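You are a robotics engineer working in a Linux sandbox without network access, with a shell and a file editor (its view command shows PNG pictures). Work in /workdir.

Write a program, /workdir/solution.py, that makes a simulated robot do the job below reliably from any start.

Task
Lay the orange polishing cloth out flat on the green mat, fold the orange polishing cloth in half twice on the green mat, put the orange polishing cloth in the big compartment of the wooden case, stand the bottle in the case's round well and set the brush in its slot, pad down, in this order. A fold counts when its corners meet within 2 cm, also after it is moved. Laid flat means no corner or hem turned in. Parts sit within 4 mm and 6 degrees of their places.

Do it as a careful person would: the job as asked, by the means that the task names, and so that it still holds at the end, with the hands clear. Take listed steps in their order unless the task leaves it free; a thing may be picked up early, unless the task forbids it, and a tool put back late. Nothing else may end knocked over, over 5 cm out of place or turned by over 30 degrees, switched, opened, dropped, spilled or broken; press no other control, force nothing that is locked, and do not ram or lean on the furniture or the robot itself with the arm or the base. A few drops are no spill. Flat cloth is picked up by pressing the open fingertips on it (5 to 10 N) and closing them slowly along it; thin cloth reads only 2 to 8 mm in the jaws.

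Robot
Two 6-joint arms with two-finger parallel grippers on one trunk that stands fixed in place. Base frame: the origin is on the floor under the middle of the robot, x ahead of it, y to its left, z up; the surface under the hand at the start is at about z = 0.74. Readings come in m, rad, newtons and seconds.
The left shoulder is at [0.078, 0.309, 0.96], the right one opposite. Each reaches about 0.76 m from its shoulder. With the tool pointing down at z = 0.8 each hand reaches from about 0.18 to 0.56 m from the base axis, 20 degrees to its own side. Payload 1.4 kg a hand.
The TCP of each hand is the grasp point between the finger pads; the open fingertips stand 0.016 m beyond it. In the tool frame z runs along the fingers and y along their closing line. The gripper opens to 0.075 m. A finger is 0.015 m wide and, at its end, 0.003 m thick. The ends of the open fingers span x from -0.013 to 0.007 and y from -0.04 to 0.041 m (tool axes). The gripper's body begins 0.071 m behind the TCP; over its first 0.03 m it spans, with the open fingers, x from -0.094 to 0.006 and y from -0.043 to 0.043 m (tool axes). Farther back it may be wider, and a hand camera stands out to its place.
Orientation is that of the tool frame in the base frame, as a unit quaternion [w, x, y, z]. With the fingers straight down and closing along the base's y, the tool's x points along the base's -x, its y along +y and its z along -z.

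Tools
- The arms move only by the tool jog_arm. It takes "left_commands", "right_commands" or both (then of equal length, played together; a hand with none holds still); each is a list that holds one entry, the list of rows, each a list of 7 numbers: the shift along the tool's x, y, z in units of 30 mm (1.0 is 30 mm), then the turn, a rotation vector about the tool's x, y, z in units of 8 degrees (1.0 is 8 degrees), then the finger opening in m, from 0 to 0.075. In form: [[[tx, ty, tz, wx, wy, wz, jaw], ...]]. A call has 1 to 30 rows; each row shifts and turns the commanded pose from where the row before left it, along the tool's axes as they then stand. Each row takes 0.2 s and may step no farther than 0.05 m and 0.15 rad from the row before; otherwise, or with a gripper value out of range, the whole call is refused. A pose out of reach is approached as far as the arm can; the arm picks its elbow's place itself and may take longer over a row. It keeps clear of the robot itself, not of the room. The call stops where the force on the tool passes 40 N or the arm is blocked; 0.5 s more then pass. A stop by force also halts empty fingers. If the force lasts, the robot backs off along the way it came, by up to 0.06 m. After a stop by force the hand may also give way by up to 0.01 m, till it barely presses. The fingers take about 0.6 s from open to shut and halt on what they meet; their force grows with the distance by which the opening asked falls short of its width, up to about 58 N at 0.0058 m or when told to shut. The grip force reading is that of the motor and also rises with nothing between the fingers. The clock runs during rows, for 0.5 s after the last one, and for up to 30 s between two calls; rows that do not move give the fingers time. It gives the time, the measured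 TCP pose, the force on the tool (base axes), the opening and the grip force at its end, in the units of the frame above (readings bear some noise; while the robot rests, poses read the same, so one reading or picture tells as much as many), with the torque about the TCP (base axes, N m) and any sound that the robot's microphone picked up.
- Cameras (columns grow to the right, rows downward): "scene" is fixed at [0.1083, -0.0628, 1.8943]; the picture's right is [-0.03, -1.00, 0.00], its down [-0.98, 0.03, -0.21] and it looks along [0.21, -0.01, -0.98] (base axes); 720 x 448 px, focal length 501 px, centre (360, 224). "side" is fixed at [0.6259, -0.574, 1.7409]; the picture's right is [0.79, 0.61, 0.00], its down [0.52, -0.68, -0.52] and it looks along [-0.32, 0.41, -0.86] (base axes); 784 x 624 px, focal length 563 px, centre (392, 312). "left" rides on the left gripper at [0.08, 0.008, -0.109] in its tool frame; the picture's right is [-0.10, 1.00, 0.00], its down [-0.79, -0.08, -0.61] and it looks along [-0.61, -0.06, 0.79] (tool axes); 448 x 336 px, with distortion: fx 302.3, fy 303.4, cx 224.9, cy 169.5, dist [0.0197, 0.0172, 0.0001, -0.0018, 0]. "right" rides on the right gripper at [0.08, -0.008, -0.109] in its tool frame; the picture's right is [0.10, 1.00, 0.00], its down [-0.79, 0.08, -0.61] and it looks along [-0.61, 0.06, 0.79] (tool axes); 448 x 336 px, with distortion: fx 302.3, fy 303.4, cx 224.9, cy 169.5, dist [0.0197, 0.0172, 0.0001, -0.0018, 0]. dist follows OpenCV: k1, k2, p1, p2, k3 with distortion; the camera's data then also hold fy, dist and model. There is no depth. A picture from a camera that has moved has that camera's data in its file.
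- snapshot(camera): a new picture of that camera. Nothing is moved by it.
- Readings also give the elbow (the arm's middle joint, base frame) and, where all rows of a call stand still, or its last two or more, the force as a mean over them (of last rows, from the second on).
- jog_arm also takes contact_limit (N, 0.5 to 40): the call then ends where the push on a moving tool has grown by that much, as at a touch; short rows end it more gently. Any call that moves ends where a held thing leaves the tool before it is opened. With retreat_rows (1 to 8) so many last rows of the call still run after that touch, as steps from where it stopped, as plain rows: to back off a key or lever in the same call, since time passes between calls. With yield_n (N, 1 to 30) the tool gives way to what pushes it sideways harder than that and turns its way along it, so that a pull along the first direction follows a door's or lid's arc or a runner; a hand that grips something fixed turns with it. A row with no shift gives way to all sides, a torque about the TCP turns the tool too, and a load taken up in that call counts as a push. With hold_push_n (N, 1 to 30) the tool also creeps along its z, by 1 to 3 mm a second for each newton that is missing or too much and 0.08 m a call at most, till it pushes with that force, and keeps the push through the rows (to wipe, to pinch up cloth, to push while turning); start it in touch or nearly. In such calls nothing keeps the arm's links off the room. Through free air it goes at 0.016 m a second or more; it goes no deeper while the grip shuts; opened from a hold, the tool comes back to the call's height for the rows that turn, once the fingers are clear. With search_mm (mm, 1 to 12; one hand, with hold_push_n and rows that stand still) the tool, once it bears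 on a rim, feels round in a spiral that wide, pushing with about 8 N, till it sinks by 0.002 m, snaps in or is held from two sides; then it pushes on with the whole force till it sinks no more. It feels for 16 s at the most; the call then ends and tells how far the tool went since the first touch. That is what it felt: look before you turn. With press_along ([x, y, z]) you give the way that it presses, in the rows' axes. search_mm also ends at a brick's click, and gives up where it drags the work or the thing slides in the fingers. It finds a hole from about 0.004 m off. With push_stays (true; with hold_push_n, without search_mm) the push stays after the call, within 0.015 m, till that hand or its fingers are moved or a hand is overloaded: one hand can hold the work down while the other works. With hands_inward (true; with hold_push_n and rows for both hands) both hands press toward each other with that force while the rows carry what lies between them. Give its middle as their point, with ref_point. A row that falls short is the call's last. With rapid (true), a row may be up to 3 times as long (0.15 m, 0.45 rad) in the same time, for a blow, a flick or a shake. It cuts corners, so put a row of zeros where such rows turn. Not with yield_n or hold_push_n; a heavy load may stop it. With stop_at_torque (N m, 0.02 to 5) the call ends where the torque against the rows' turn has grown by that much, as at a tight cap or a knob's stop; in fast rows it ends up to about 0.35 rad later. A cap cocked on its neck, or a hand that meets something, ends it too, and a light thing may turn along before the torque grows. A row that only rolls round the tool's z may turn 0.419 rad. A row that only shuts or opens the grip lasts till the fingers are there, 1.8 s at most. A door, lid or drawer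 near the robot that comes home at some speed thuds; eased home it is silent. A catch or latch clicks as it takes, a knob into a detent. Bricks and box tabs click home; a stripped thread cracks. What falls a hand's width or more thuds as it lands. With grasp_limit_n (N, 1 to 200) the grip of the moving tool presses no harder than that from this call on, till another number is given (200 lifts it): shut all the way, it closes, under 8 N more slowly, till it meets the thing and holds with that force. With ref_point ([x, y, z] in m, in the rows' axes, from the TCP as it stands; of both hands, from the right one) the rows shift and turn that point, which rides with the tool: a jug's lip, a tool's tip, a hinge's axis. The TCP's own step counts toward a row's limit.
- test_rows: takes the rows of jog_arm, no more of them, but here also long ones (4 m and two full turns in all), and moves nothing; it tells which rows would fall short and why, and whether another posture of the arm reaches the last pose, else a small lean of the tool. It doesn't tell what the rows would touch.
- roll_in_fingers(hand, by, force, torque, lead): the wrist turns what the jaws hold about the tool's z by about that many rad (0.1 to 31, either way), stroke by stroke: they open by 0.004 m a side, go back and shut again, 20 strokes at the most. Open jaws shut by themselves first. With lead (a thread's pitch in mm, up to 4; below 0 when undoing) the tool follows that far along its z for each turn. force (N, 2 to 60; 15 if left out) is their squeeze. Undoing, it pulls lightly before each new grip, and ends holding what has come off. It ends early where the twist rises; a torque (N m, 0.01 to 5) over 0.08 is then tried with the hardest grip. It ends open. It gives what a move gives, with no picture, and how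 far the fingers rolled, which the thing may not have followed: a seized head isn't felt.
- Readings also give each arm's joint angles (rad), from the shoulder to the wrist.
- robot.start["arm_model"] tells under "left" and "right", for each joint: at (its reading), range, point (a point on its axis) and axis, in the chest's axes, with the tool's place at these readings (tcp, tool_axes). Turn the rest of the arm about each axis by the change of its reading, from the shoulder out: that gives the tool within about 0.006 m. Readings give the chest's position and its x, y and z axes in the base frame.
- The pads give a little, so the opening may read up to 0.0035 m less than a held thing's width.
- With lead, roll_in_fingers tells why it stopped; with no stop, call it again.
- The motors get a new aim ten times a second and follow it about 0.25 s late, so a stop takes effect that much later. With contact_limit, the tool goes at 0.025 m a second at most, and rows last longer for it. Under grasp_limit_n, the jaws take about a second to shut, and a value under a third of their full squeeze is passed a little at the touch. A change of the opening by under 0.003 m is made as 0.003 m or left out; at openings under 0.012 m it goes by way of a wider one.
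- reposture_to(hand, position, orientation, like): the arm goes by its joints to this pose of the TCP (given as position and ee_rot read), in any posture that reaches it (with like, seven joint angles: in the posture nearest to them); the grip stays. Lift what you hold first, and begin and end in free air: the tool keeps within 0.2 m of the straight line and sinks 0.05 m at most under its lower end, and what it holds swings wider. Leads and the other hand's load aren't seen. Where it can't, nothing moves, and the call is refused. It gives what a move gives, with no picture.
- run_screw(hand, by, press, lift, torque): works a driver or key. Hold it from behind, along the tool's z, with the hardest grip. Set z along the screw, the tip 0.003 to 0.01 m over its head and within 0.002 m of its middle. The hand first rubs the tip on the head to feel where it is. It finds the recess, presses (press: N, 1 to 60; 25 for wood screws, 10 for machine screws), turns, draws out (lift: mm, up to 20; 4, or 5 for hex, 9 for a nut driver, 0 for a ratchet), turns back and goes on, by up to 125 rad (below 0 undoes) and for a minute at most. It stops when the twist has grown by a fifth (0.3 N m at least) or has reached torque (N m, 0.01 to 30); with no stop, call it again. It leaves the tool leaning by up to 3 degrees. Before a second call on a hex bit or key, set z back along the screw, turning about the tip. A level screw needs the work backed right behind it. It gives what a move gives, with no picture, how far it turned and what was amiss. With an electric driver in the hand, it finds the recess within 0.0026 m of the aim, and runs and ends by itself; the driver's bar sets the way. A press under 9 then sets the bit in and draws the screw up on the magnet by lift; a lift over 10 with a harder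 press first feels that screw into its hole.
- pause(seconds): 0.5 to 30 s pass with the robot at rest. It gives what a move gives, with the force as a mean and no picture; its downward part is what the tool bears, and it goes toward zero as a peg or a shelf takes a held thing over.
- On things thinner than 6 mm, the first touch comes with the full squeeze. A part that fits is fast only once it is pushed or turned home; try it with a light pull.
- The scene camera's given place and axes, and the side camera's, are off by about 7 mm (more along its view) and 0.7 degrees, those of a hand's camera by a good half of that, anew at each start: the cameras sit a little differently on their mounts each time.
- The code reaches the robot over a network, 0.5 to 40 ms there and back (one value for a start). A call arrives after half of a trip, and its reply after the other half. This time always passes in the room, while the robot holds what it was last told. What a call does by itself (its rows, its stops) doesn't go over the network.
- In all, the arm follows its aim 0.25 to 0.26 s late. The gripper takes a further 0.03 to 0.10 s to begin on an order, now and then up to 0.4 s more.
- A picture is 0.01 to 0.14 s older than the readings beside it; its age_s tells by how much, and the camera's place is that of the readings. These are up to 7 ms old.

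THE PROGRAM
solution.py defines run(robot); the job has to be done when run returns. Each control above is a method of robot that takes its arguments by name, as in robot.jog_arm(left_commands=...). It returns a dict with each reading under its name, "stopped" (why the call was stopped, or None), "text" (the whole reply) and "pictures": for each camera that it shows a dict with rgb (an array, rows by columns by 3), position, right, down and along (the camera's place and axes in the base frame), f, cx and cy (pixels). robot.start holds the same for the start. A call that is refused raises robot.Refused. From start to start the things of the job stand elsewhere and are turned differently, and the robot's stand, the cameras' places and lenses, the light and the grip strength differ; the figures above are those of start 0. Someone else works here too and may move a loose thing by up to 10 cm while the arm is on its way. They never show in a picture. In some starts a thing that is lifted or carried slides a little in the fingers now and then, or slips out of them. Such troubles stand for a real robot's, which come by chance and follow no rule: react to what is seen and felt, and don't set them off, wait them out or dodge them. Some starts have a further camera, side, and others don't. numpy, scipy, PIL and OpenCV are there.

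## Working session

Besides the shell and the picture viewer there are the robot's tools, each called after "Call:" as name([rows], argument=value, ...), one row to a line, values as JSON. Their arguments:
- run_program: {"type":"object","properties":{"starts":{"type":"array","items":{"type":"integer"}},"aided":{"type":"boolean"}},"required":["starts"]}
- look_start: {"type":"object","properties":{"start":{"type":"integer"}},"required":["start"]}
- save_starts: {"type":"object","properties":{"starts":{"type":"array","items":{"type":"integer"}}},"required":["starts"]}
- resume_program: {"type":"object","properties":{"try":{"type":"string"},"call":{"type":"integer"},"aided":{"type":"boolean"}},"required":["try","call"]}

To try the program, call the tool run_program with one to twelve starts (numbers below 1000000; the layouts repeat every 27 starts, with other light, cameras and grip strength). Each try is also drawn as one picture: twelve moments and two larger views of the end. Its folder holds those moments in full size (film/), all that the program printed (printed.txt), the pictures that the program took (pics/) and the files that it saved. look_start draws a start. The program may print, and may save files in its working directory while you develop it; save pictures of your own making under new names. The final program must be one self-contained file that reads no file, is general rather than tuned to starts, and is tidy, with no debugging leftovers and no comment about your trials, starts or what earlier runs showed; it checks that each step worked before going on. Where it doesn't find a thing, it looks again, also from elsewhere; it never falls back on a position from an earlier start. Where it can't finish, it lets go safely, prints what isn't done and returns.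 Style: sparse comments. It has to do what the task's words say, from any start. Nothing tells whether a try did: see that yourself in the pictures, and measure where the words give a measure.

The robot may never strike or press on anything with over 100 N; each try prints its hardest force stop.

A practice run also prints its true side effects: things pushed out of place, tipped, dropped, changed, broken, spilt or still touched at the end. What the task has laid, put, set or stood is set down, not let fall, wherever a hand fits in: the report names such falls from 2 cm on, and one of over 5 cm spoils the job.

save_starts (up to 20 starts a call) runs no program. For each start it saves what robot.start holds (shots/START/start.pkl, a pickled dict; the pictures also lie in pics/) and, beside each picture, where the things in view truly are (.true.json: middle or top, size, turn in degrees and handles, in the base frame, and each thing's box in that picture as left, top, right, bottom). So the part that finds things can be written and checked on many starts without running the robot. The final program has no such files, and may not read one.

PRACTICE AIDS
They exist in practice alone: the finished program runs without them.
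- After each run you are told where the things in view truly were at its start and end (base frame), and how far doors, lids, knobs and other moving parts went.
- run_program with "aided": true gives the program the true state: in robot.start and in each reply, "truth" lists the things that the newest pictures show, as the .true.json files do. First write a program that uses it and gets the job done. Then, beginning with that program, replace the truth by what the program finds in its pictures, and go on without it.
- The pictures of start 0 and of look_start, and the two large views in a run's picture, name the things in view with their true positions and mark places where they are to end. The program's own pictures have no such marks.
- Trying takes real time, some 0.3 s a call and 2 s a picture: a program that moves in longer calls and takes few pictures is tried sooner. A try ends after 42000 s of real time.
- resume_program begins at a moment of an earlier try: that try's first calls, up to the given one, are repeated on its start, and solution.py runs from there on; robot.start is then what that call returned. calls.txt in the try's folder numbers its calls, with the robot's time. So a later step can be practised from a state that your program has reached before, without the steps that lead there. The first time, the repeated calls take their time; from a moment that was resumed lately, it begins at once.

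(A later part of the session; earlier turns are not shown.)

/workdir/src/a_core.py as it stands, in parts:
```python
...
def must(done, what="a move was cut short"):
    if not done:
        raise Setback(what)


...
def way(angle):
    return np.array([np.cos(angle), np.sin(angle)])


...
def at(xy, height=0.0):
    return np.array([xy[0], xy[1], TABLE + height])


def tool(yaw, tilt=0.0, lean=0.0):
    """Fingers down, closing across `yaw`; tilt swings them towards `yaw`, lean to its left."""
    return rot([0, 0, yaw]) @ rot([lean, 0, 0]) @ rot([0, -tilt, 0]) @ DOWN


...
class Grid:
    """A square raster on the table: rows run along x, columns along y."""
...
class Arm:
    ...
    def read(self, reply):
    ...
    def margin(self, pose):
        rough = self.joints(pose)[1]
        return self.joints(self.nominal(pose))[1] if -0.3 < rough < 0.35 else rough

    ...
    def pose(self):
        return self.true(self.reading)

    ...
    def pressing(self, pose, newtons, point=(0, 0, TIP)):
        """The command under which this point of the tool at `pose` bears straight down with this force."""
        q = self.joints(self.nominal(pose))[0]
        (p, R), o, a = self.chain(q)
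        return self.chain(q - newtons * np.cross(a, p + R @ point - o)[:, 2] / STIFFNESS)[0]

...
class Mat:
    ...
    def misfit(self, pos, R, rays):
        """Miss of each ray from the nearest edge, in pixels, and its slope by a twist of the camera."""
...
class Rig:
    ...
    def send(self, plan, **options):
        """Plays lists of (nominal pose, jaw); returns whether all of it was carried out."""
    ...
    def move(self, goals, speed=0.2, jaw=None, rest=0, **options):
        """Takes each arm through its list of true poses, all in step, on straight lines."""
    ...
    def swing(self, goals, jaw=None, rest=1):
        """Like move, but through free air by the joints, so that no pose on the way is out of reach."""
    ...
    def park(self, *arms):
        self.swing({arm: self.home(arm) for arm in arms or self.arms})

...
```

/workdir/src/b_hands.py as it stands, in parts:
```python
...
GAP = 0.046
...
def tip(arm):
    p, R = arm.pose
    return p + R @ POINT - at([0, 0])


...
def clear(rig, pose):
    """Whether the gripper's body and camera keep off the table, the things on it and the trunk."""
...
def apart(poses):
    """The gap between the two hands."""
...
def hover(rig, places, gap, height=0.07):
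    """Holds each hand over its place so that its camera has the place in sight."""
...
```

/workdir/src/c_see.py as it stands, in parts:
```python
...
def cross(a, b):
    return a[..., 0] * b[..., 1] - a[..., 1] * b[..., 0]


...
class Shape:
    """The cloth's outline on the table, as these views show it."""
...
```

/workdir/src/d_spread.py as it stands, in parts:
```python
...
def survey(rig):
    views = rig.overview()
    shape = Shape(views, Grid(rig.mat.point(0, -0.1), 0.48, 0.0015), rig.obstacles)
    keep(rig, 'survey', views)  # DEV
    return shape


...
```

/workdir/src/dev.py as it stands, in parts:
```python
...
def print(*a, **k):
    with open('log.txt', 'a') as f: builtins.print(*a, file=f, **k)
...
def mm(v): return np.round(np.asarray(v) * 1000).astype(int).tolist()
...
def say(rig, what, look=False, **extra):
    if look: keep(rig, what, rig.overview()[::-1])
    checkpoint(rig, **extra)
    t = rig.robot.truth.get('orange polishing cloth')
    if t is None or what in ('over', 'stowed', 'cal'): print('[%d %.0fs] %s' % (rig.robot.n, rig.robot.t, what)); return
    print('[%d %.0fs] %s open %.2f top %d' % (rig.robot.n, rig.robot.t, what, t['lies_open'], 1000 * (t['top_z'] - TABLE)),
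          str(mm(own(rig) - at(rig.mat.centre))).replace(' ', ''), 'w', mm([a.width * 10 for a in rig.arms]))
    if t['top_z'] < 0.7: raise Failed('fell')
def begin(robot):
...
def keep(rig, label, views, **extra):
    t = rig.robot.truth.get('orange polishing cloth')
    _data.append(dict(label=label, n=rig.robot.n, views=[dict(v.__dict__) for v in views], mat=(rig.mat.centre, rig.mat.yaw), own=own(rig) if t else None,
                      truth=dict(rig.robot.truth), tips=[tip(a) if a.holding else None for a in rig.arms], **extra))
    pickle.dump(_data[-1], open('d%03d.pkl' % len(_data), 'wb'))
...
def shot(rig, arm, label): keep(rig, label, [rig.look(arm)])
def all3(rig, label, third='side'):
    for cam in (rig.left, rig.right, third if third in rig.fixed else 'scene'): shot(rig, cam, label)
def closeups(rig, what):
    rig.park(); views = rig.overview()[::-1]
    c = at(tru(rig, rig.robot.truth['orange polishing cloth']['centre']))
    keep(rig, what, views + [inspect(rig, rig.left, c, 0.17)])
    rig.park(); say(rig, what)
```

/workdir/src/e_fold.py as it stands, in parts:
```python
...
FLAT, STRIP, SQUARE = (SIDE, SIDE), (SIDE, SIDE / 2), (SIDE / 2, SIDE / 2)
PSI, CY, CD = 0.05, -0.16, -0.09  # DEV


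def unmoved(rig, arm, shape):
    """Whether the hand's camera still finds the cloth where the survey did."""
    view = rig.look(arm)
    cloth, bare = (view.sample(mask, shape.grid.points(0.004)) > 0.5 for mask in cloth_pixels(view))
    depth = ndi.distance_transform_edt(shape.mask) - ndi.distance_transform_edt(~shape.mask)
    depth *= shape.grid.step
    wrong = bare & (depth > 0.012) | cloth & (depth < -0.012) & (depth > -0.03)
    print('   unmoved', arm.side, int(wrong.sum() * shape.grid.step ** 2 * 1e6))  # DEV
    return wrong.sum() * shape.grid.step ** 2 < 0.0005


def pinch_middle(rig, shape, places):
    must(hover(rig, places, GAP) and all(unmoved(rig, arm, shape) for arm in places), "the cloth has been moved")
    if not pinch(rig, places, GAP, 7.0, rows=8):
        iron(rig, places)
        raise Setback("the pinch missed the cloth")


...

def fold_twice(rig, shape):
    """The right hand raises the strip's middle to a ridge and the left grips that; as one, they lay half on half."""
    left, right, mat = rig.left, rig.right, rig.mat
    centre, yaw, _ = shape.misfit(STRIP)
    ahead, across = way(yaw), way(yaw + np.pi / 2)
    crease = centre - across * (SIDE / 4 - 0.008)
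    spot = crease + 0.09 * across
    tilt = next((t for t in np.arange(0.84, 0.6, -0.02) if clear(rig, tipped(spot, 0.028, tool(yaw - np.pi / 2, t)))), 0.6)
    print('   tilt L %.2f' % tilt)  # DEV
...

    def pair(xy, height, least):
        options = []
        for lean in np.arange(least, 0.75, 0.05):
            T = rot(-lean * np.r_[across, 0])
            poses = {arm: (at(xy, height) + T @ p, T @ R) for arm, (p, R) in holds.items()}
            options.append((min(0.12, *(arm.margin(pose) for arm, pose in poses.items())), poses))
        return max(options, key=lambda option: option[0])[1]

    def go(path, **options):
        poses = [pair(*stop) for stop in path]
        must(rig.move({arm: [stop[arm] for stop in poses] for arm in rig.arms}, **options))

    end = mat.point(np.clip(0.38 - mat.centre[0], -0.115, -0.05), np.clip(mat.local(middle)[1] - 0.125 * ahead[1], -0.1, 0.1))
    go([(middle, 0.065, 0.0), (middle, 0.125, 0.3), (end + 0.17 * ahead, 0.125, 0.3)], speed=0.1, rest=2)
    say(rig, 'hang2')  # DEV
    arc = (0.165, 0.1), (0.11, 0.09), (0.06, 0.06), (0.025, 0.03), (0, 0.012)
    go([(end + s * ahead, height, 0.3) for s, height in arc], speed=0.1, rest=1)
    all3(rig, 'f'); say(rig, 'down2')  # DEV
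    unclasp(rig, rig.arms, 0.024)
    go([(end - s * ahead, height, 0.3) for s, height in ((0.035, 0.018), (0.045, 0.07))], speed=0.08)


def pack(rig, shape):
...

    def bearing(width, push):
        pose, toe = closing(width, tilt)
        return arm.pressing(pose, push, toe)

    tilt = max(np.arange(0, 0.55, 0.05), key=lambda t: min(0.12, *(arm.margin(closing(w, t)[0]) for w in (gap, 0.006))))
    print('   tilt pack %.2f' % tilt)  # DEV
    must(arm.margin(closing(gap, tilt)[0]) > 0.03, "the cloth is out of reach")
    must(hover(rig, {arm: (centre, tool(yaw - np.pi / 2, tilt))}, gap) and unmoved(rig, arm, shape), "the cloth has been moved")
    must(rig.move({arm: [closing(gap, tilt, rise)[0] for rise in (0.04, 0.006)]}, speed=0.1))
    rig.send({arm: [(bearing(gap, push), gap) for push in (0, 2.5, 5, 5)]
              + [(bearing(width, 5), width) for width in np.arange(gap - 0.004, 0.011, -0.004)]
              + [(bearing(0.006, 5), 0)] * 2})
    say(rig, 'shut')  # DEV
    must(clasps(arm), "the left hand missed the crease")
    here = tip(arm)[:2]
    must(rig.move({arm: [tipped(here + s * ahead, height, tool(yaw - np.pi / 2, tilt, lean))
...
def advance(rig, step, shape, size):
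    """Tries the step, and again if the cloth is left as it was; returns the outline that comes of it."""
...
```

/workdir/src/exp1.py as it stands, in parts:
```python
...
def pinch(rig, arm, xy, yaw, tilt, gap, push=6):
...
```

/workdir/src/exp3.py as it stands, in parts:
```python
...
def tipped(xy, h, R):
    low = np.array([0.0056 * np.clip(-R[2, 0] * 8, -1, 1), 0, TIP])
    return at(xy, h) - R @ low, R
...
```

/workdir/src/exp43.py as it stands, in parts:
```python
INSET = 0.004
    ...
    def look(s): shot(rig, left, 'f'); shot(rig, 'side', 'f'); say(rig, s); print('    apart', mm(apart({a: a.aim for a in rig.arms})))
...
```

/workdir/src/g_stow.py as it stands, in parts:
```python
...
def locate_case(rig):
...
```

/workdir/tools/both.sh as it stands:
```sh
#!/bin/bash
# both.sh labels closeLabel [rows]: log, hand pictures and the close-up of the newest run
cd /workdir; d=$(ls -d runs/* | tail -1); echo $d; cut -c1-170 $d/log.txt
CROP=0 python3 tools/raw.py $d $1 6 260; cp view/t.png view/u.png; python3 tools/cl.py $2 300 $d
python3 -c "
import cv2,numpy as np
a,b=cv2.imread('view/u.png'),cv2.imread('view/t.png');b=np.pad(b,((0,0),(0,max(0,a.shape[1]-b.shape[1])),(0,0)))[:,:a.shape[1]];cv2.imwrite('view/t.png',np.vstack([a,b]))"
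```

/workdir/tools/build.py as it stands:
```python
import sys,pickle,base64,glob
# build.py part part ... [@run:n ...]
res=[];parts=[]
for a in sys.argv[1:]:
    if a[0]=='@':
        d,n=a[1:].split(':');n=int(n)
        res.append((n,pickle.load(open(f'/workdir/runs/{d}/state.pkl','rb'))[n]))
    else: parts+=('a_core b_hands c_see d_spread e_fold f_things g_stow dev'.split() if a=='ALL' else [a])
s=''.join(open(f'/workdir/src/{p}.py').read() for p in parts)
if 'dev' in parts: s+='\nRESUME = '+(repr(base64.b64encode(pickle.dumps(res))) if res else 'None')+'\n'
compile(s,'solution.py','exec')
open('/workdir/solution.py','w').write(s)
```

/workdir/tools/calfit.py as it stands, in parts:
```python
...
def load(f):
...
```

View /workdir/view/t.png

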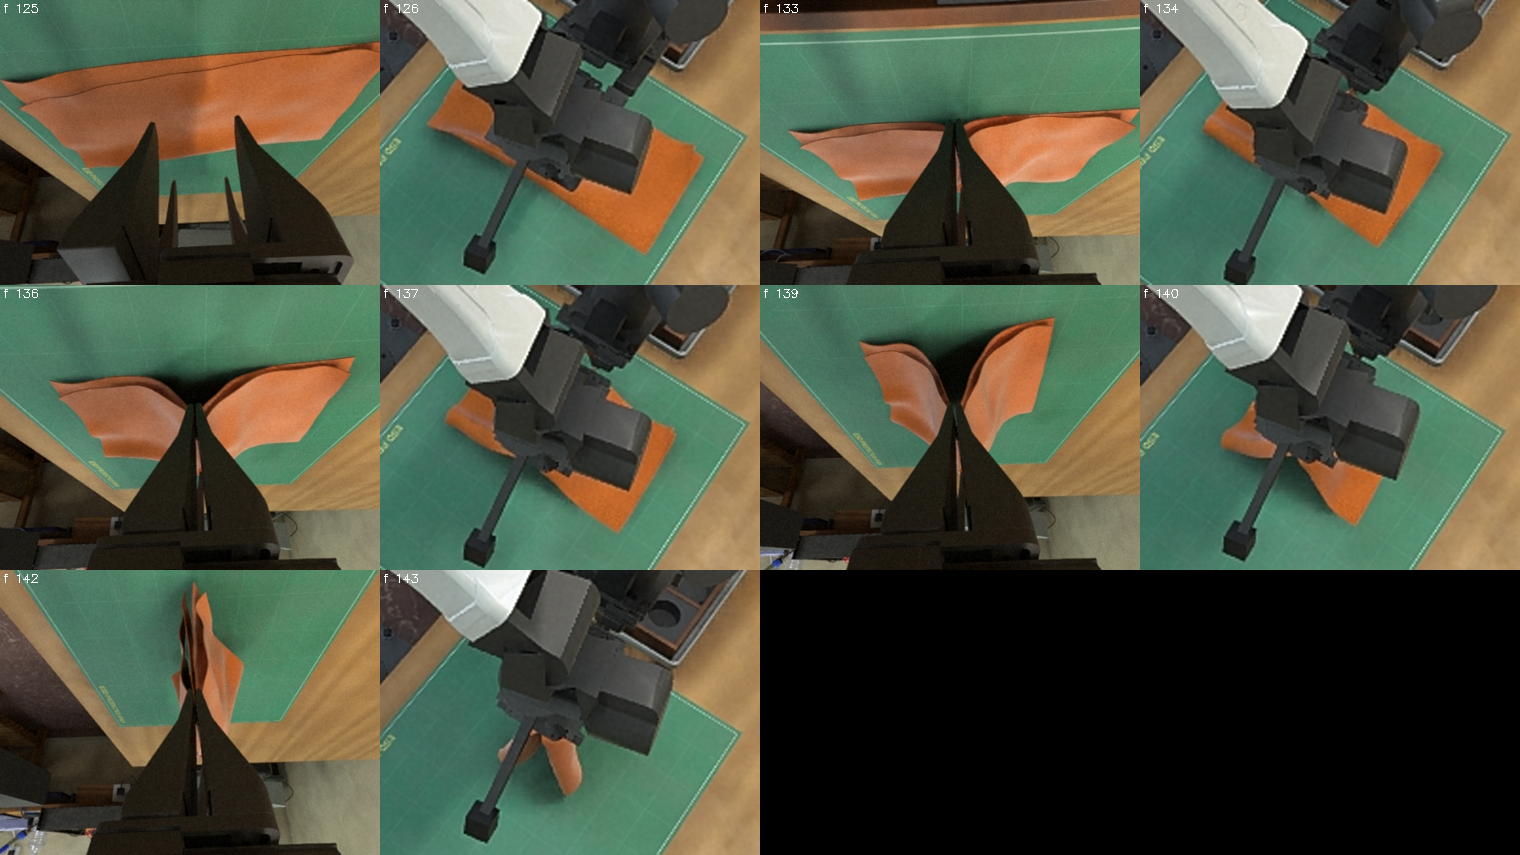

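```bash
cd /workdir && python3 - <<'E'
s=open('src/e_fold.py').read()
a=s.index("def fold_twice"); b=s.index("    def pair(xy")
new='''def rim(shape, centre, outward):
    """The middle of the outline's side that faces this way."""
    d = shape.ring - centre
    far = (d @ outward)[(np.abs(cross(d, outward)) < 0.03) & (d @ outward > 0.03)]
    must(len(far), "the cloth has been moved")
    return centre + np.median(far) * outward


def fold_twice(rig, shape):
    """Both hands lift the strip by its middle line, the left by the lower layer's hem; as one, they lay half on half."""
    left, right, mat = rig.left, rig.right, rig.mat
    centre, yaw, _ = shape.misfit(STRIP)
    ahead, across = way(yaw), way(yaw + np.pi / 2)
    hem, crease = rim(shape, centre, across), rim(shape, centre, -across)
    tilt = next((t for t in np.arange(0.6, 0.3, -0.02) if clear(rig, tipped(hem, 0, tool(yaw - np.pi / 2, t)))), 0.3)
    places = {left: (hem - 0.005 * across, tool(yaw - np.pi / 2, tilt)),
              right: (crease + 0.007 * across, tool(yaw + np.pi / 2, 0.6))}
    must(all(arm.margin(tipped(xy, 0, R)) > 0.02 for arm, (xy, R) in places.items()), "the cloth is out of reach")
    must(rig.swing({arm: tipped(xy, 0.04, R) for arm, (xy, R) in places.items()}, jaw=GAP))
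    view = rig.look(left)
    keep(rig, 'f', [view])  # DEV
    must(unmoved(view, shape), "the cloth has been moved")
    print('   tilt L %.2f' % tilt, mm(rim(Shape([view], Grid(hem, 0.06, 0.0005)), centre, across) - hem))  # DEV
    places[left] = rim(Shape([view], Grid(hem, 0.06, 0.0005)), centre, across) - INSET * across, places[left][1]
    pinch_middle(rig, places)
    say(rig, 'both')  # DEV
    middle = (tip(left) + tip(right)) / 2
    holds = {arm: (arm.pose[0] - at(middle, middle[2]) + arm.sign * 0.001 * np.r_[across, 0], arm.pose[1])
             for arm in rig.arms}

'''
s=s[:a]+new+s[b:]
s=s.replace('''def unmoved(rig, arm, shape):
    """Whether the hand's camera still finds the cloth where the survey did."""
    view = rig.look(arm)
''','''def unmoved(view, shape):
    """Whether a hand's camera still finds the cloth where the survey did."""
''').replace("print('   unmoved', arm.side, int","print('   unmoved', int")
s=s.replace('''def pinch_middle(rig, shape, places):
    must(hover(rig, places, GAP) and all(unmoved(rig, arm, shape) for arm in places), "the cloth has been moved")
''','''def pinch_middle(rig, places):
''')
s=s.replace('''    pinch_middle(rig, shape, places)
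    say(rig, 'pinched1')''','''    must(hover(rig, places, GAP) and all(unmoved(rig.look(arm), shape) for arm in places), "the cloth has been moved")
    pinch_middle(rig, places)
    say(rig, 'pinched1')''')
s=s.replace("unmoved(rig, arm, shape), \"the","unmoved(rig.look(arm), shape), \"the")
s=s.replace("PSI, CY, CD = 0.05, -0.16, -0.09  # DEV","PSI, CY, CD = 0.05, -0.16, -0.09  # DEV\nINSET = 0.003  # DEV")
s=s.replace("    say(rig, 'hang2')","    all3(rig, 'f'); say(rig, 'hang2')")
open('src/e_fold.py','w').write(s)
E
cat src/exp40.py; cat > src/exp44.py <<'E'
def main(robot):
    global LIMIT
    LIMIT = 3000
    rig = begin(robot)
    rig.park()
    locate_case(rig); rig.park()
    shape = survey(rig)
    say(rig, 'start')
    shape = advance(rig, fold_twice, shape, STRIP)
    closeups(rig, 'c')
E
python3 tools/build.py ALL exp44 @061_start0:120 @054_start17:140
```

```text
def spreadof(rig):
    c = own(rig); return mm(np.linalg.norm(c[:, None] - c, axis=2).max())
def main(robot):
    global LIMIT
    LIMIT = 3000
    rig = begin(robot)
    locate_case(rig)
    shape = advance(rig, fold_once, survey(rig), FLAT)
    c = own(rig); print('   PAIRS', mm(np.sort(np.linalg.norm(c[:, None] - c, axis=2), axis=1)[:, 1]))
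    must(shape.fits(STRIP, 0.015))
    shape = advance(rig, fold_twice, shape, STRIP)
    closeups(rig, 'TWICE'); print('   SPREAD', spreadof(rig))
    must(shape.fits(SQUARE, 0.02))
    advance(rig, pack, shape, SQUARE)
    print('   PACKED', is_packed(rig), spreadof(rig))
    say(rig, 'end')
```

Call:
resume_program(try="061_start0", call=120, aided=true)

```text
start 0: the program ran to its end; ended at 327 s after 64 calls; force stops 0; side effects: none; picture: runs/067_start0/film.png
truly, at the start (base frame, m): orange polishing cloth middle [0.447, -0.444, 0.756], its own corners [[0.411, -0.342, 0.741], [0.452, -0.416, 0.741], [0.53, -0.51, 0.741], [0.487, -0.414, 0.741]], 26% lying open; green mat top [0.475, -0.155, 0.74], turned -90.0 degrees; big compartment of the wooden case top [0.435, 0.198, 0.75], turned -90.0 degrees; cleaner bottle middle [0.5, 0.435, 0.789], turned -43.0 degrees; record brush middle [0.399, 0.332, 0.76], turned -81.0 degrees; cleaning job tray middle [0.435, 0.21, 0.747], turned -90.0 degrees; wooden case middle [0.435, 0.168, 0.758], turned -90.0 degrees
truly, at the end (base frame, m): orange polishing cloth middle [0.434, -0.105, 0.748], its own corners [[0.504, -0.071, 0.741], [0.524, -0.103, 0.752], [0.488, -0.046, 0.749], [0.473, -0.034, 0.741]], 30% lying open; green mat top [0.475, -0.155, 0.74], turned -90.0 degrees; big compartment of the wooden case top [0.435, 0.198, 0.75], turned -90.0 degrees; cleaner bottle middle [0.5, 0.435, 0.789], turned -43.0 degrees; record brush middle [0.399, 0.332, 0.76], turned -81.0 degrees; cleaning job tray middle [0.435, 0.21, 0.747], turned -90.0 degrees; wooden case middle [0.435, 0.168, 0.758], turned -90.0 degrees
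truly, parts that move: channel one fader slides from 0 (shut) to 70 (open) mm: 0 at the start, 0 to 0 on the way, 0 at the end
```

```bash
cd /workdir; tools/both.sh f c; cp view/t.png view/a.png
```

```text
runs/067_start0
[128 211s] start open 0.51 top 16 [[-130,113,1],[125,130,1],[111,130,12],[-133,87,5]] w [258, 251]
   unmoved 371
   tilt L 0.44 [0, 2]
   offs [[[-1,0,12],[1,0,8]],[[-3,4,-1],[0,1,2]],[[-1,4,-1],[-3,2,1]]] [[-4, 125], [3, 9]]
  setback fold_twice the pinch missed the cloth
[142 243s] fold_twice [67, 6, 69] open 0.50 top 17 [[-122,118,1],[133,107,1],[124,109,12],[-125,96,6]] w [247, 251]
   extents [129, 258] yaw -0.06
   unmoved 290
   tilt L 0.44 [0, 2]
   offs [[[3,-1,12],[-1,-1,11]],[[0,2,-1],[-1,-1,1]],[[0,0,0],[1,0,1]]] [[7, 115], [1, -1]]
  setback fold_twice the pinch missed the cloth
[156 284s] fold_twice [75, 11, 67] open 0.49 top 16 [[-119,128,1],[119,113,1],[109,115,12],[-134,98,5]] w [247, 251]
   extents [128, 252] yaw -0.05
   unmoved 272
   tilt L 0.44 [0, -1]
   ! stopped 161 stopped in row 7 (right hand): the held thing left the tool; the commanded pose is now the measured one
   offs [[[1,-1,12],[0,-2,8]],[[-1,1,0],[-1,-1,1]],[[5,0,0],[1,0,1]]] [[-4, 112], [-10, 2]]
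[163 303s] both open 0.43 top 29 [[-123,126,1],[104,100,1],[90,104,11],[-117,114,8]] w [15, 23]
[167 306s] hang2 open 0.13 top 137 [[33,79,1],[97,71,1],[102,93,15],[65,109,14]] w [15, 23]
[171 310s] down2 open 0.27 top 46 [[27,83,1],[50,49,13],[20,103,11],[-2,121,1]] w [15, 23]
[178 319s] fold_twice [103, 112, 21] open 0.30 top 28 [[29,84,1],[49,52,12],[13,109,9],[-2,121,1]] w [236, 239]
   extents [143, 159] yaw -0.25
[184 327s] c open 0.30 top 28 [[29,84,1],[49,52,12],[13,109,9],[-2,121,1]] w [236, 239]
```

Call:
resume_program(try="054_start17", call=140, aided=true)

```text
start 17: the program ran to its end; ended at 292 s after 35 calls; force stops 0; side effects: none; picture: runs/068_start17/film.png
truly, at the start (base frame, m): orange polishing cloth middle [0.537, -0.404, 0.756], its own corners [[0.508, -0.298, 0.741], [0.546, -0.376, 0.741], [0.597, -0.468, 0.741], [0.564, -0.379, 0.741]], 28% lying open; green mat top [0.525, -0.055, 0.74], turned -90.0 degrees; big compartment of the wooden case top [0.485, 0.298, 0.75], turned -90.0 degrees; cleaner bottle middle [0.471, 0.549, 0.789], turned 42.0 degrees; record brush middle [0.449, 0.432, 0.76], turned -81.0 degrees; cleaning job tray middle [0.485, 0.31, 0.747], turned -90.0 degrees; wooden case middle [0.485, 0.268, 0.758], turned -90.0 degrees
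truly, at the end (base frame, m): orange polishing cloth middle [0.518, -0.081, 0.742], its own corners [[0.394, -0.018, 0.751], [0.396, -0.025, 0.741], [0.647, -0.026, 0.741], [0.644, -0.029, 0.746]], 51% lying open; green mat top [0.525, -0.055, 0.74], turned -90.0 degrees; big compartment of the wooden case top [0.485, 0.298, 0.75], turned -90.0 degrees; cleaner bottle middle [0.471, 0.549, 0.789], turned 42.0 degrees; record brush middle [0.449, 0.432, 0.76], turned -81.0 degrees; cleaning job tray middle [0.485, 0.31, 0.747], turned -90.0 degrees; wooden case middle [0.485, 0.268, 0.758], turned -90.0 degrees; channel one fader middle [0.484, -0.698, 0.789], slid to 0.0 (shut 0.0, open 0.07); channel two fader middle [0.481, -0.728, 0.789], slid to 0.008 (shut 0.0, open 0.07); channel three fader middle [0.466, -0.755, 0.789], slid to 0.004 (shut 0.0, open 0.07); channel four fader middle [0.451, -0.781, 0.789], slid to 0.0 (shut 0.0, open 0.07)
truly, parts that move: channel one fader slides from 0 (shut) to 70 (open) mm: 0 at the start, 0 to 0 on the way, 0 at the end; channel two fader slides from 0 (shut) to 70 (open) mm: 8 at the start, 8 to 8 on the way, 8 at the end; channel three fader slides from 0 (shut) to 70 (open) mm: 4 at the start, 4 to 4 on the way, 4 at the end; channel four fader slides from 0 (shut) to 70 (open) mm: 0 at the start, 0 to 0 on the way, 0 at the end
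```

```bash
cd /workdir; tools/both.sh f c; python3 -c "
import cv2,numpy as np
cv2.imwrite('view/t.png',np.vstack([cv2.imread('view/a.png'),cv2.imread('view/t.png')]))"
```

```text
runs/068_start17
[148 249s] start open 0.51 top 11 [[-131,36,11],[-129,29,1],[122,30,1],[119,27,6]] w [196, 200]
   unmoved 814
  setback fold_twice the cloth has been moved
[155 260s] fold_twice [73, 4, 70] open 0.51 top 11 [[-131,36,11],[-129,29,1],[122,30,1],[119,27,6]] w [246, 251]
   extents [131, 256] yaw -0.02
   unmoved 621
  setback fold_twice the cloth has been moved
[162 272s] fold_twice [73, 4, 69] open 0.51 top 11 [[-131,36,11],[-129,29,1],[122,30,1],[119,27,6]] w [246, 251]
   extents [131, 256] yaw -0.02
   unmoved 587
  setback fold_twice the cloth has been moved
[169 283s] fold_twice [74, 4, 71] open 0.51 top 11 [[-131,36,11],[-129,29,1],[122,30,1],[119,27,6]] w [246, 251]
   extents [131, 256] yaw -0.02
[175 292s] c open 0.51 top 11 [[-131,36,11],[-129,29,1],[122,30,1],[119,27,6]] w [246, 251]
```

View /workdir/view/t.png

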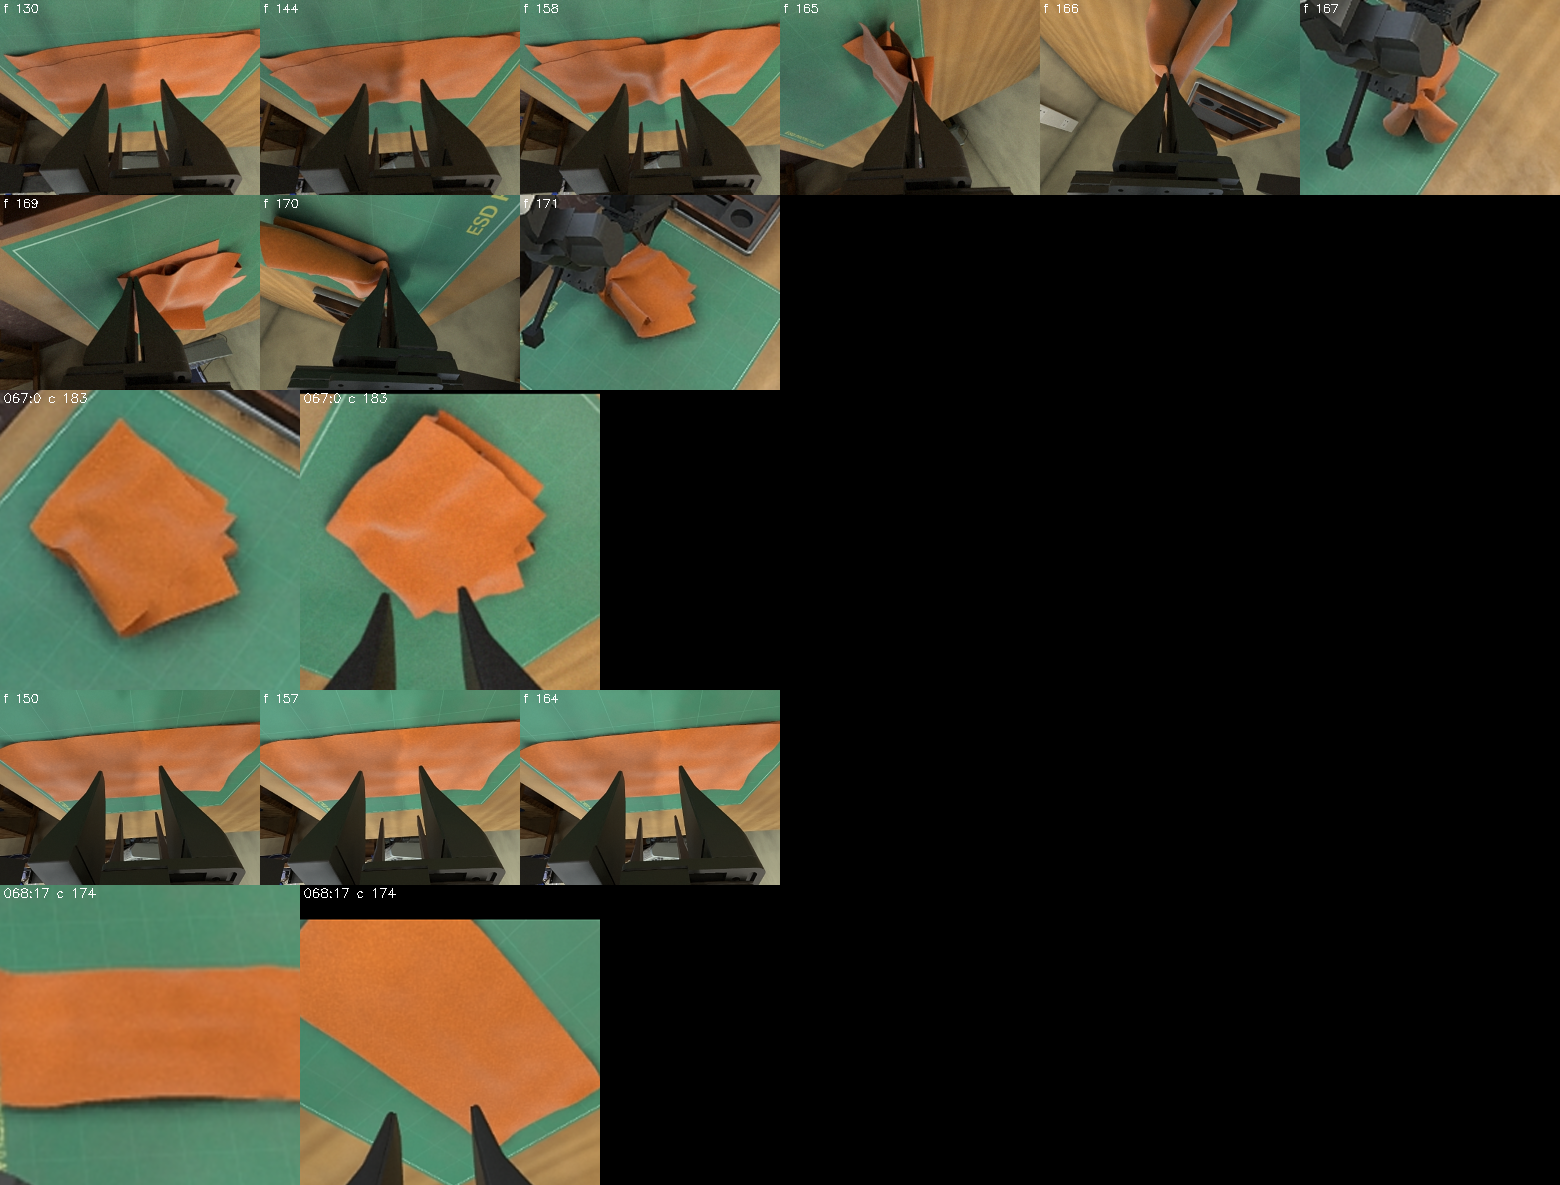

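```bash
cd /workdir; python3 - <<'E'
import pickle,glob,cv2,numpy as np
fs=sorted(glob.glob('runs/066_start0/d0*.pkl'))
ims=[]
for f in fs:
    r=pickle.load(open(f,'rb'))
    if r['label']=='f' and r['views'][0]['rgb'].shape[0]==336: ims.append(r['views'][0]['rgb'])
out=[cv2.resize(im[a:b],None,fx=3.2,fy=3.2,interpolation=cv2.INTER_CUBIC)[...,::-1] for im,(a,b) in zip(ims[:4],((35,205),(115,200),(70,160),(30,150)))]
cv2.imwrite('view/t.png',np.vstack(out))
E
```

```text
(no output)
```

View /workdir/view/t.png

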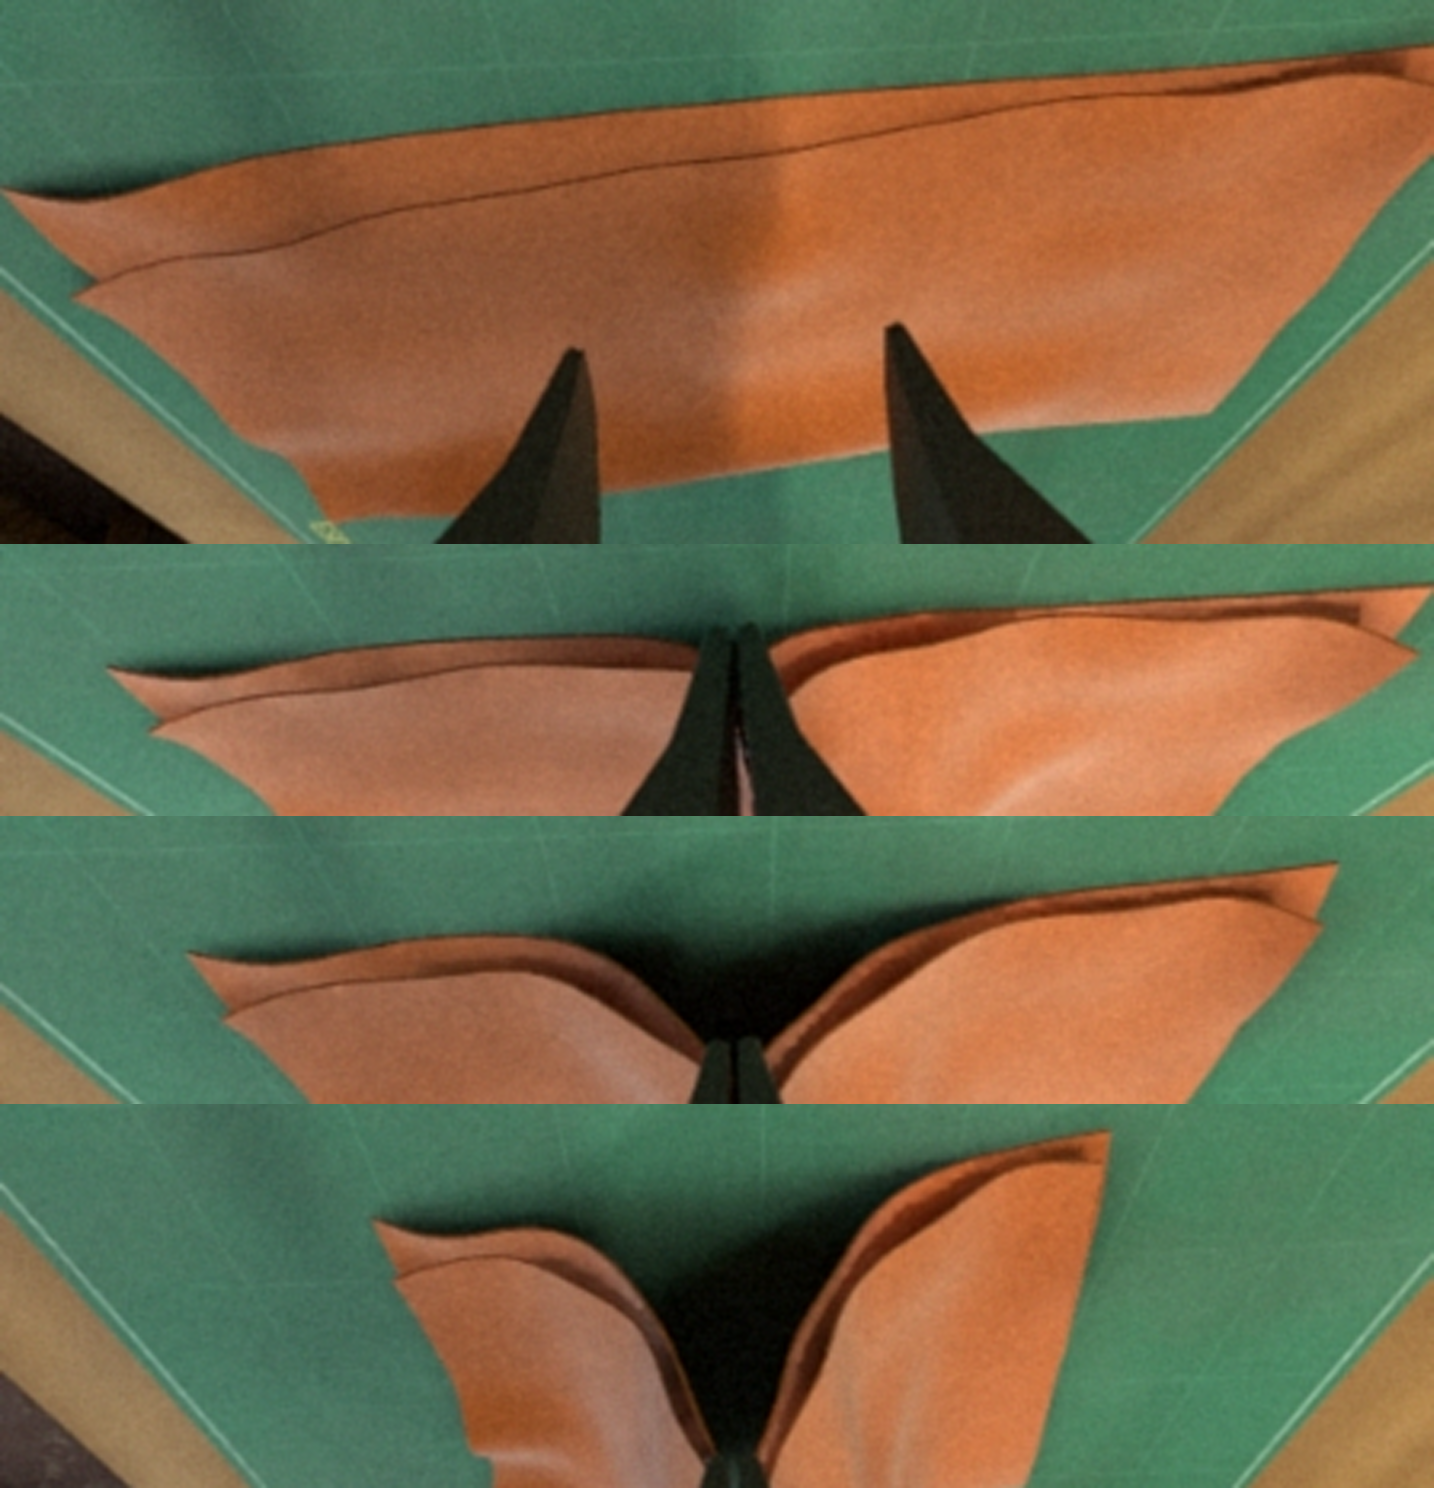

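```bash
cd /workdir; cat > src/exp45.py <<'E'
def main(robot):
    global LIMIT
    LIMIT = 3000
    rig = begin(robot)
    rig.park(); locate_case(rig); rig.park()
    shape = survey(rig)
    left, right, mat = rig.left, rig.right, rig.mat
    centre, yaw, _ = shape.misfit(STRIP)
    ahead, across = way(yaw), way(yaw + np.pi / 2)
    hem, crease = rim(shape, centre, across), rim(shape, centre, -across)
    def look(s): shot(rig, left, 'f'); say(rig, s)
    t = next((t for t in np.arange(0.6, 0.3, -0.02) if clear(rig, tipped(hem, 0, tool(yaw - np.pi / 2, t)))), 0.3)
    RL, RR = tool(yaw - np.pi / 2, t), tool(yaw + np.pi / 2, 0.6)
    rig.swing({left: tipped(hem - 0.005 * across, 0.04, RL)}, jaw=GAP)
    look('hover')
    hem = rim(Shape([rig.look(left)], Grid(hem, 0.06, 0.0005)), centre, across)
    a = hem - 0.009 * across
    rig.move({left: tipped(a, 0.01, RL)}, speed=0.12)
    rig.send({left: [(left.pressing(tipped(a - s * across, 0, RL), 3), GAP) for s in (0, 0, 0, 0.005, 0.01, 0.015, 0.018, 0.018)]})
    print('   slid', mm((tip(left)[:2] - a) @ across))
    look('pushed')
    rig.move({left: [tipped(a - 0.016 * across, 0.015, RL), tipped(hem - 0.005 * across, 0.04, RL)]}, speed=0.12, rest=1)
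    look('up')
    rig.park(); shape = survey(rig)
    centre, yaw, _ = shape.misfit(STRIP)
    print('  crease moved', mm(rim(shape, centre, -across) - crease))
    crease = rim(shape, centre, -across) + 0.007 * across
    rig.swing({left: tipped(hem - 0.005 * across, 0.04, RL), right: tipped(crease, 0.04, RR)}, jaw=GAP)
    new = rim(Shape([rig.look(left)], Grid(hem, 0.06, 0.0005)), centre, across)
    print('  hem moved', mm(new - hem)); say(rig, 'ready')
    spot = new - 0.006 * across
    pinch(rig, {right: (crease, RR), left: (spot, RL)}, GAP, 7.0, rows=8)
    look('pinched')
    for h in (0.04, 0.08, 0.13):
        rig.move({right: tipped(crease, h, RR), left: tipped(spot, h, RL)}, speed=0.08, rest=1)
        look('lifted')
E
python3 tools/build.py ALL exp45 @054_start17:140
```

```text
(no output)
```

Call:
resume_program(try="054_start17", call=140, aided=true)

```text
start 17: the program ran to its end; ended at 279 s after 32 calls; force stops 0; side effects: care cloth is still touched; picture: runs/069_start17/film.png
truly, at the start (base frame, m): orange polishing cloth middle [0.537, -0.404, 0.756], its own corners [[0.508, -0.298, 0.741], [0.546, -0.376, 0.741], [0.597, -0.468, 0.741], [0.564, -0.379, 0.741]], 28% lying open; green mat top [0.525, -0.055, 0.74], turned -90.0 degrees; big compartment of the wooden case top [0.485, 0.298, 0.75], turned -90.0 degrees; cleaner bottle middle [0.471, 0.549, 0.789], turned 42.0 degrees; record brush middle [0.449, 0.432, 0.76], turned -81.0 degrees; cleaning job tray middle [0.485, 0.31, 0.747], turned -90.0 degrees; wooden case middle [0.485, 0.268, 0.758], turned -90.0 degrees
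truly, at the end (base frame, m): orange polishing cloth middle [0.519, -0.087, 0.778], its own corners [[0.469, -0.027, 0.746], [0.469, -0.031, 0.741], [0.575, -0.026, 0.741], [0.57, -0.03, 0.742]], 24% lying open; green mat top [0.525, -0.055, 0.74], turned -90.0 degrees; big compartment of the wooden case top [0.485, 0.298, 0.75], turned -90.0 degrees; cleaner bottle middle [0.471, 0.549, 0.789], turned 42.0 degrees; record brush middle [0.449, 0.432, 0.76], turned -81.0 degrees; wooden case middle [0.485, 0.268, 0.758], turned -90.0 degrees; cleaning job tray middle [0.485, 0.31, 0.747], turned -90.0 degrees
truly, parts that move: channel one fader slides from 0 (shut) to 70 (open) mm: 0 at the start, 0 to 0 on the way, 0 at the end; channel two fader slides from 0 (shut) to 70 (open) mm: 8 at the start, 8 to 8 on the way, 8 at the end; channel three fader slides from 0 (shut) to 70 (open) mm: 4 at the start, 4 to 4 on the way, 4 at the end; channel four fader slides from 0 (shut) to 70 (open) mm: 0 at the start, 0 to 0 on the way, 0 at the end
```

```bash
cd /workdir; d=$(ls -d runs/* | tail -1); echo $d; cut -c1-200 $d/log.txt; CROP=0 python3 tools/raw.py $d f 4 400
```

```text
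runs/069_start17
[150 254s] hover open 0.51 top 11 [[-131,36,11],[-129,29,1],[122,30,1],[119,27,6]] w [455, 200]
   slid -10
[154 258s] pushed open 0.50 top 12 [[-127,32,12],[-126,28,1],[124,26,1],[121,22,6]] w [455, 200]
[156 259s] up open 0.50 top 13 [[-127,32,13],[-127,28,1],[124,26,1],[121,22,6]] w [455, 200]
  crease moved [2, -7]
  hem moved [2, -7]
[161 268s] ready open 0.50 top 13 [[-127,32,13],[-127,28,1],[124,26,1],[121,22,6]] w [455, 460]
   offs [[[2,1,9],[2,1,11]],[[2,1,0],[2,2,2]],[[-1,0,0],[1,3,2]]] [[-5, -88], [-4, 18]]
[166 276s] pinched open 0.43 top 24 [[-114,30,14],[-115,27,1],[103,31,1],[97,27,4]] w [25, 18]
[168 277s] lifted open 0.41 top 50 [[-107,26,13],[-108,23,1],[93,33,1],[87,29,4]] w [25, 18]
[170 278s] lifted open 0.28 top 90 [[-68,32,8],[-68,28,1],[60,34,1],[54,31,2]] w [25, 18]
   ! 171 left hand out of reach, approached as far as the arm can: row 1 (row 1: the arm can't take that pose from this posture; short by 0.012 m and 0.0 rad)
[172 279s] lifted open 0.24 top 100 [[-56,28,6],[-56,24,1],[50,29,1],[45,25,2]] w [25, 18]
```

View /workdir/view/t.png

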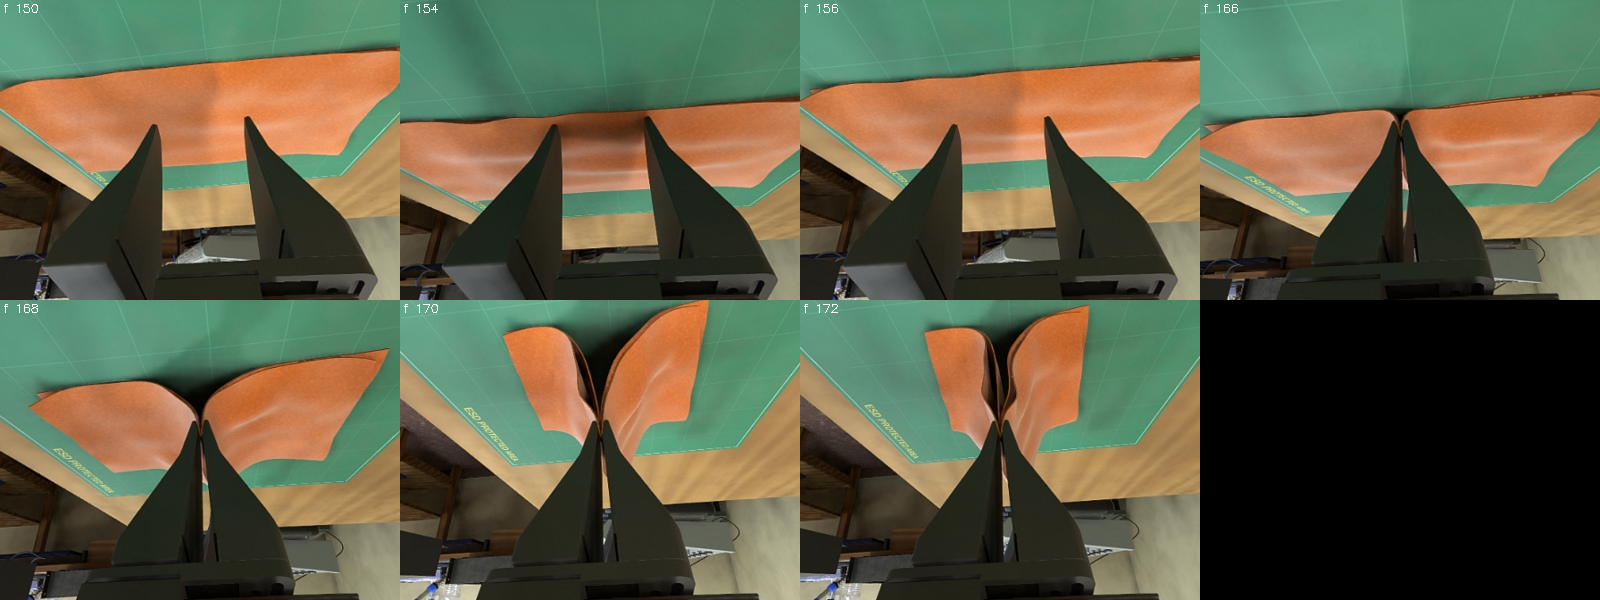

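```bash
cd /workdir; cat > src/exp46.py <<'E'
IN, PUSH, G, ROWS, TMAX = 0.02, 7.0, 0.046, 8, 0.6
def main(robot):
    global LIMIT
    LIMIT = 3000
    rig = begin(robot)
    rig.park()
    shape = survey(rig)
    left, right, mat = rig.left, rig.right, rig.mat
    centre, yaw, _ = shape.misfit(STRIP)
    ahead, across = way(yaw), way(yaw + np.pi / 2)
    hem, crease = rim(shape, centre, across), rim(shape, centre, -across) + 0.007 * across
    def look(s): shot(rig, left, 'f'); say(rig, s)
    t = next((t for t in np.arange(TMAX, 0.0, -0.02) if clear(rig, tipped(hem - IN * across, 0, tool(yaw - np.pi / 2, t)))), 0.3)
    RL, RR = tool(yaw - np.pi / 2, t), tool(yaw + np.pi / 2, 0.6)
    rig.swing({left: tipped(hem - 0.005 * across, 0.04, RL), right: tipped(crease, 0.04, RR)}, jaw=G)
    spot = rim(Shape([rig.look(left)], Grid(hem, 0.06, 0.0005)), centre, across) - IN * across
    print('IN', IN, 'PUSH', PUSH, 'G', G, 'tilt %.2f' % t, 'apart', mm(apart({left: tipped(spot, 0, RL), right: tipped(crease, 0, RR)})))
    pinch(rig, {right: (crease, RR), left: (spot, RL)}, G, PUSH, rows=ROWS)
    look('pinched')
    rig.move({right: tipped(crease, 0.08, RR), left: tipped(spot, 0.08, RL)}, speed=0.08, rest=1)
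    look('lifted')
E
cat > tools/v.sh <<'E'
#!/bin/bash
# v.sh exp "first line" states... : set the first line of the experiment and build
cd /workdir; e=$1; sed -i "1s/= .*/= $2/" src/$e.py; shift; shift; python3 tools/build.py ALL $e "$@"
E
cat > tools/last.sh <<'E'
#!/bin/bash
# last.sh n labels cols W: logs and hand pictures of the newest n runs
cd /workdir; i=0; for d in $(ls -d runs/* | tail -$1); do echo $d; cut -c1-170 $d/log.txt | grep -v "${SKIP:-zzzz}"; CROP=0 python3 tools/raw.py $d $2 $3 $4 && cp view/t.png view/p$i.png; i=$((i+1)); done
python3 - $1 ${PER:-1} <<'P'
import cv2,numpy as np,sys
n,per=int(sys.argv[1]),int(sys.argv[2])
ims=[cv2.imread('view/p%d.png'%i) for i in range(n)]
h=max(i.shape[0] for i in ims)
if per>1: ims=[np.pad(i,((0,h-i.shape[0]),(0,0),(0,0))) for i in ims]
while len(ims)%per: ims.append(ims[0]*0)
cv2.imwrite('view/t.png',np.vstack([np.hstack(ims[i:i+per]) for i in range(0,len(ims),per)]))
P
E
chmod +x tools/*.sh; tools/v.sh exp46 "0.021, 7.0, 0.046, 8, 0.6" @061_start0:120 @054_start17:140
```

```text
(no output)
```

Call:
resume_program(try="061_start0", call=120, aided=true)

```text
start 0: the program ran to its end; ended at 221 s after 12 calls; force stops 0; side effects: care cloth is still touched; picture: runs/070_start0/film.png
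truly, at the start (base frame, m): orange polishing cloth middle [0.447, -0.444, 0.756], its own corners [[0.411, -0.342, 0.741], [0.452, -0.416, 0.741], [0.53, -0.51, 0.741], [0.487, -0.414, 0.741]], 26% lying open; green mat top [0.475, -0.155, 0.74], turned -90.0 degrees; big compartment of the wooden case top [0.435, 0.198, 0.75], turned -90.0 degrees; cleaner bottle middle [0.5, 0.435, 0.789], turned -43.0 degrees; record brush middle [0.399, 0.332, 0.76], turned -81.0 degrees; cleaning job tray middle [0.435, 0.21, 0.747], turned -90.0 degrees; wooden case middle [0.435, 0.168, 0.758], turned -90.0 degrees
truly, at the end (base frame, m): orange polishing cloth middle [0.472, -0.095, 0.774], its own corners [[0.407, -0.027, 0.741], [0.538, -0.031, 0.741], [0.522, -0.028, 0.744], [0.401, -0.048, 0.744]], 30% lying open; green mat top [0.475, -0.155, 0.74], turned -90.0 degrees; big compartment of the wooden case top [0.435, 0.198, 0.75], turned -90.0 degrees; cleaner bottle middle [0.5, 0.435, 0.789], turned -43.0 degrees; record brush middle [0.399, 0.332, 0.76], turned -81.0 degrees; wooden case middle [0.435, 0.168, 0.758], turned -90.0 degrees; cleaning job tray middle [0.435, 0.21, 0.747], turned -90.0 degrees
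truly, parts that move: channel one fader slides from 0 (shut) to 70 (open) mm: 0 at the start, 0 to 0 on the way, 0 at the end
```

```bash
cd /workdir; tools/v.sh exp46 "0.014, 7.0, 0.046, 8, 0.6" @061_start0:120 @054_start17:140
```

```text
(no output)
```

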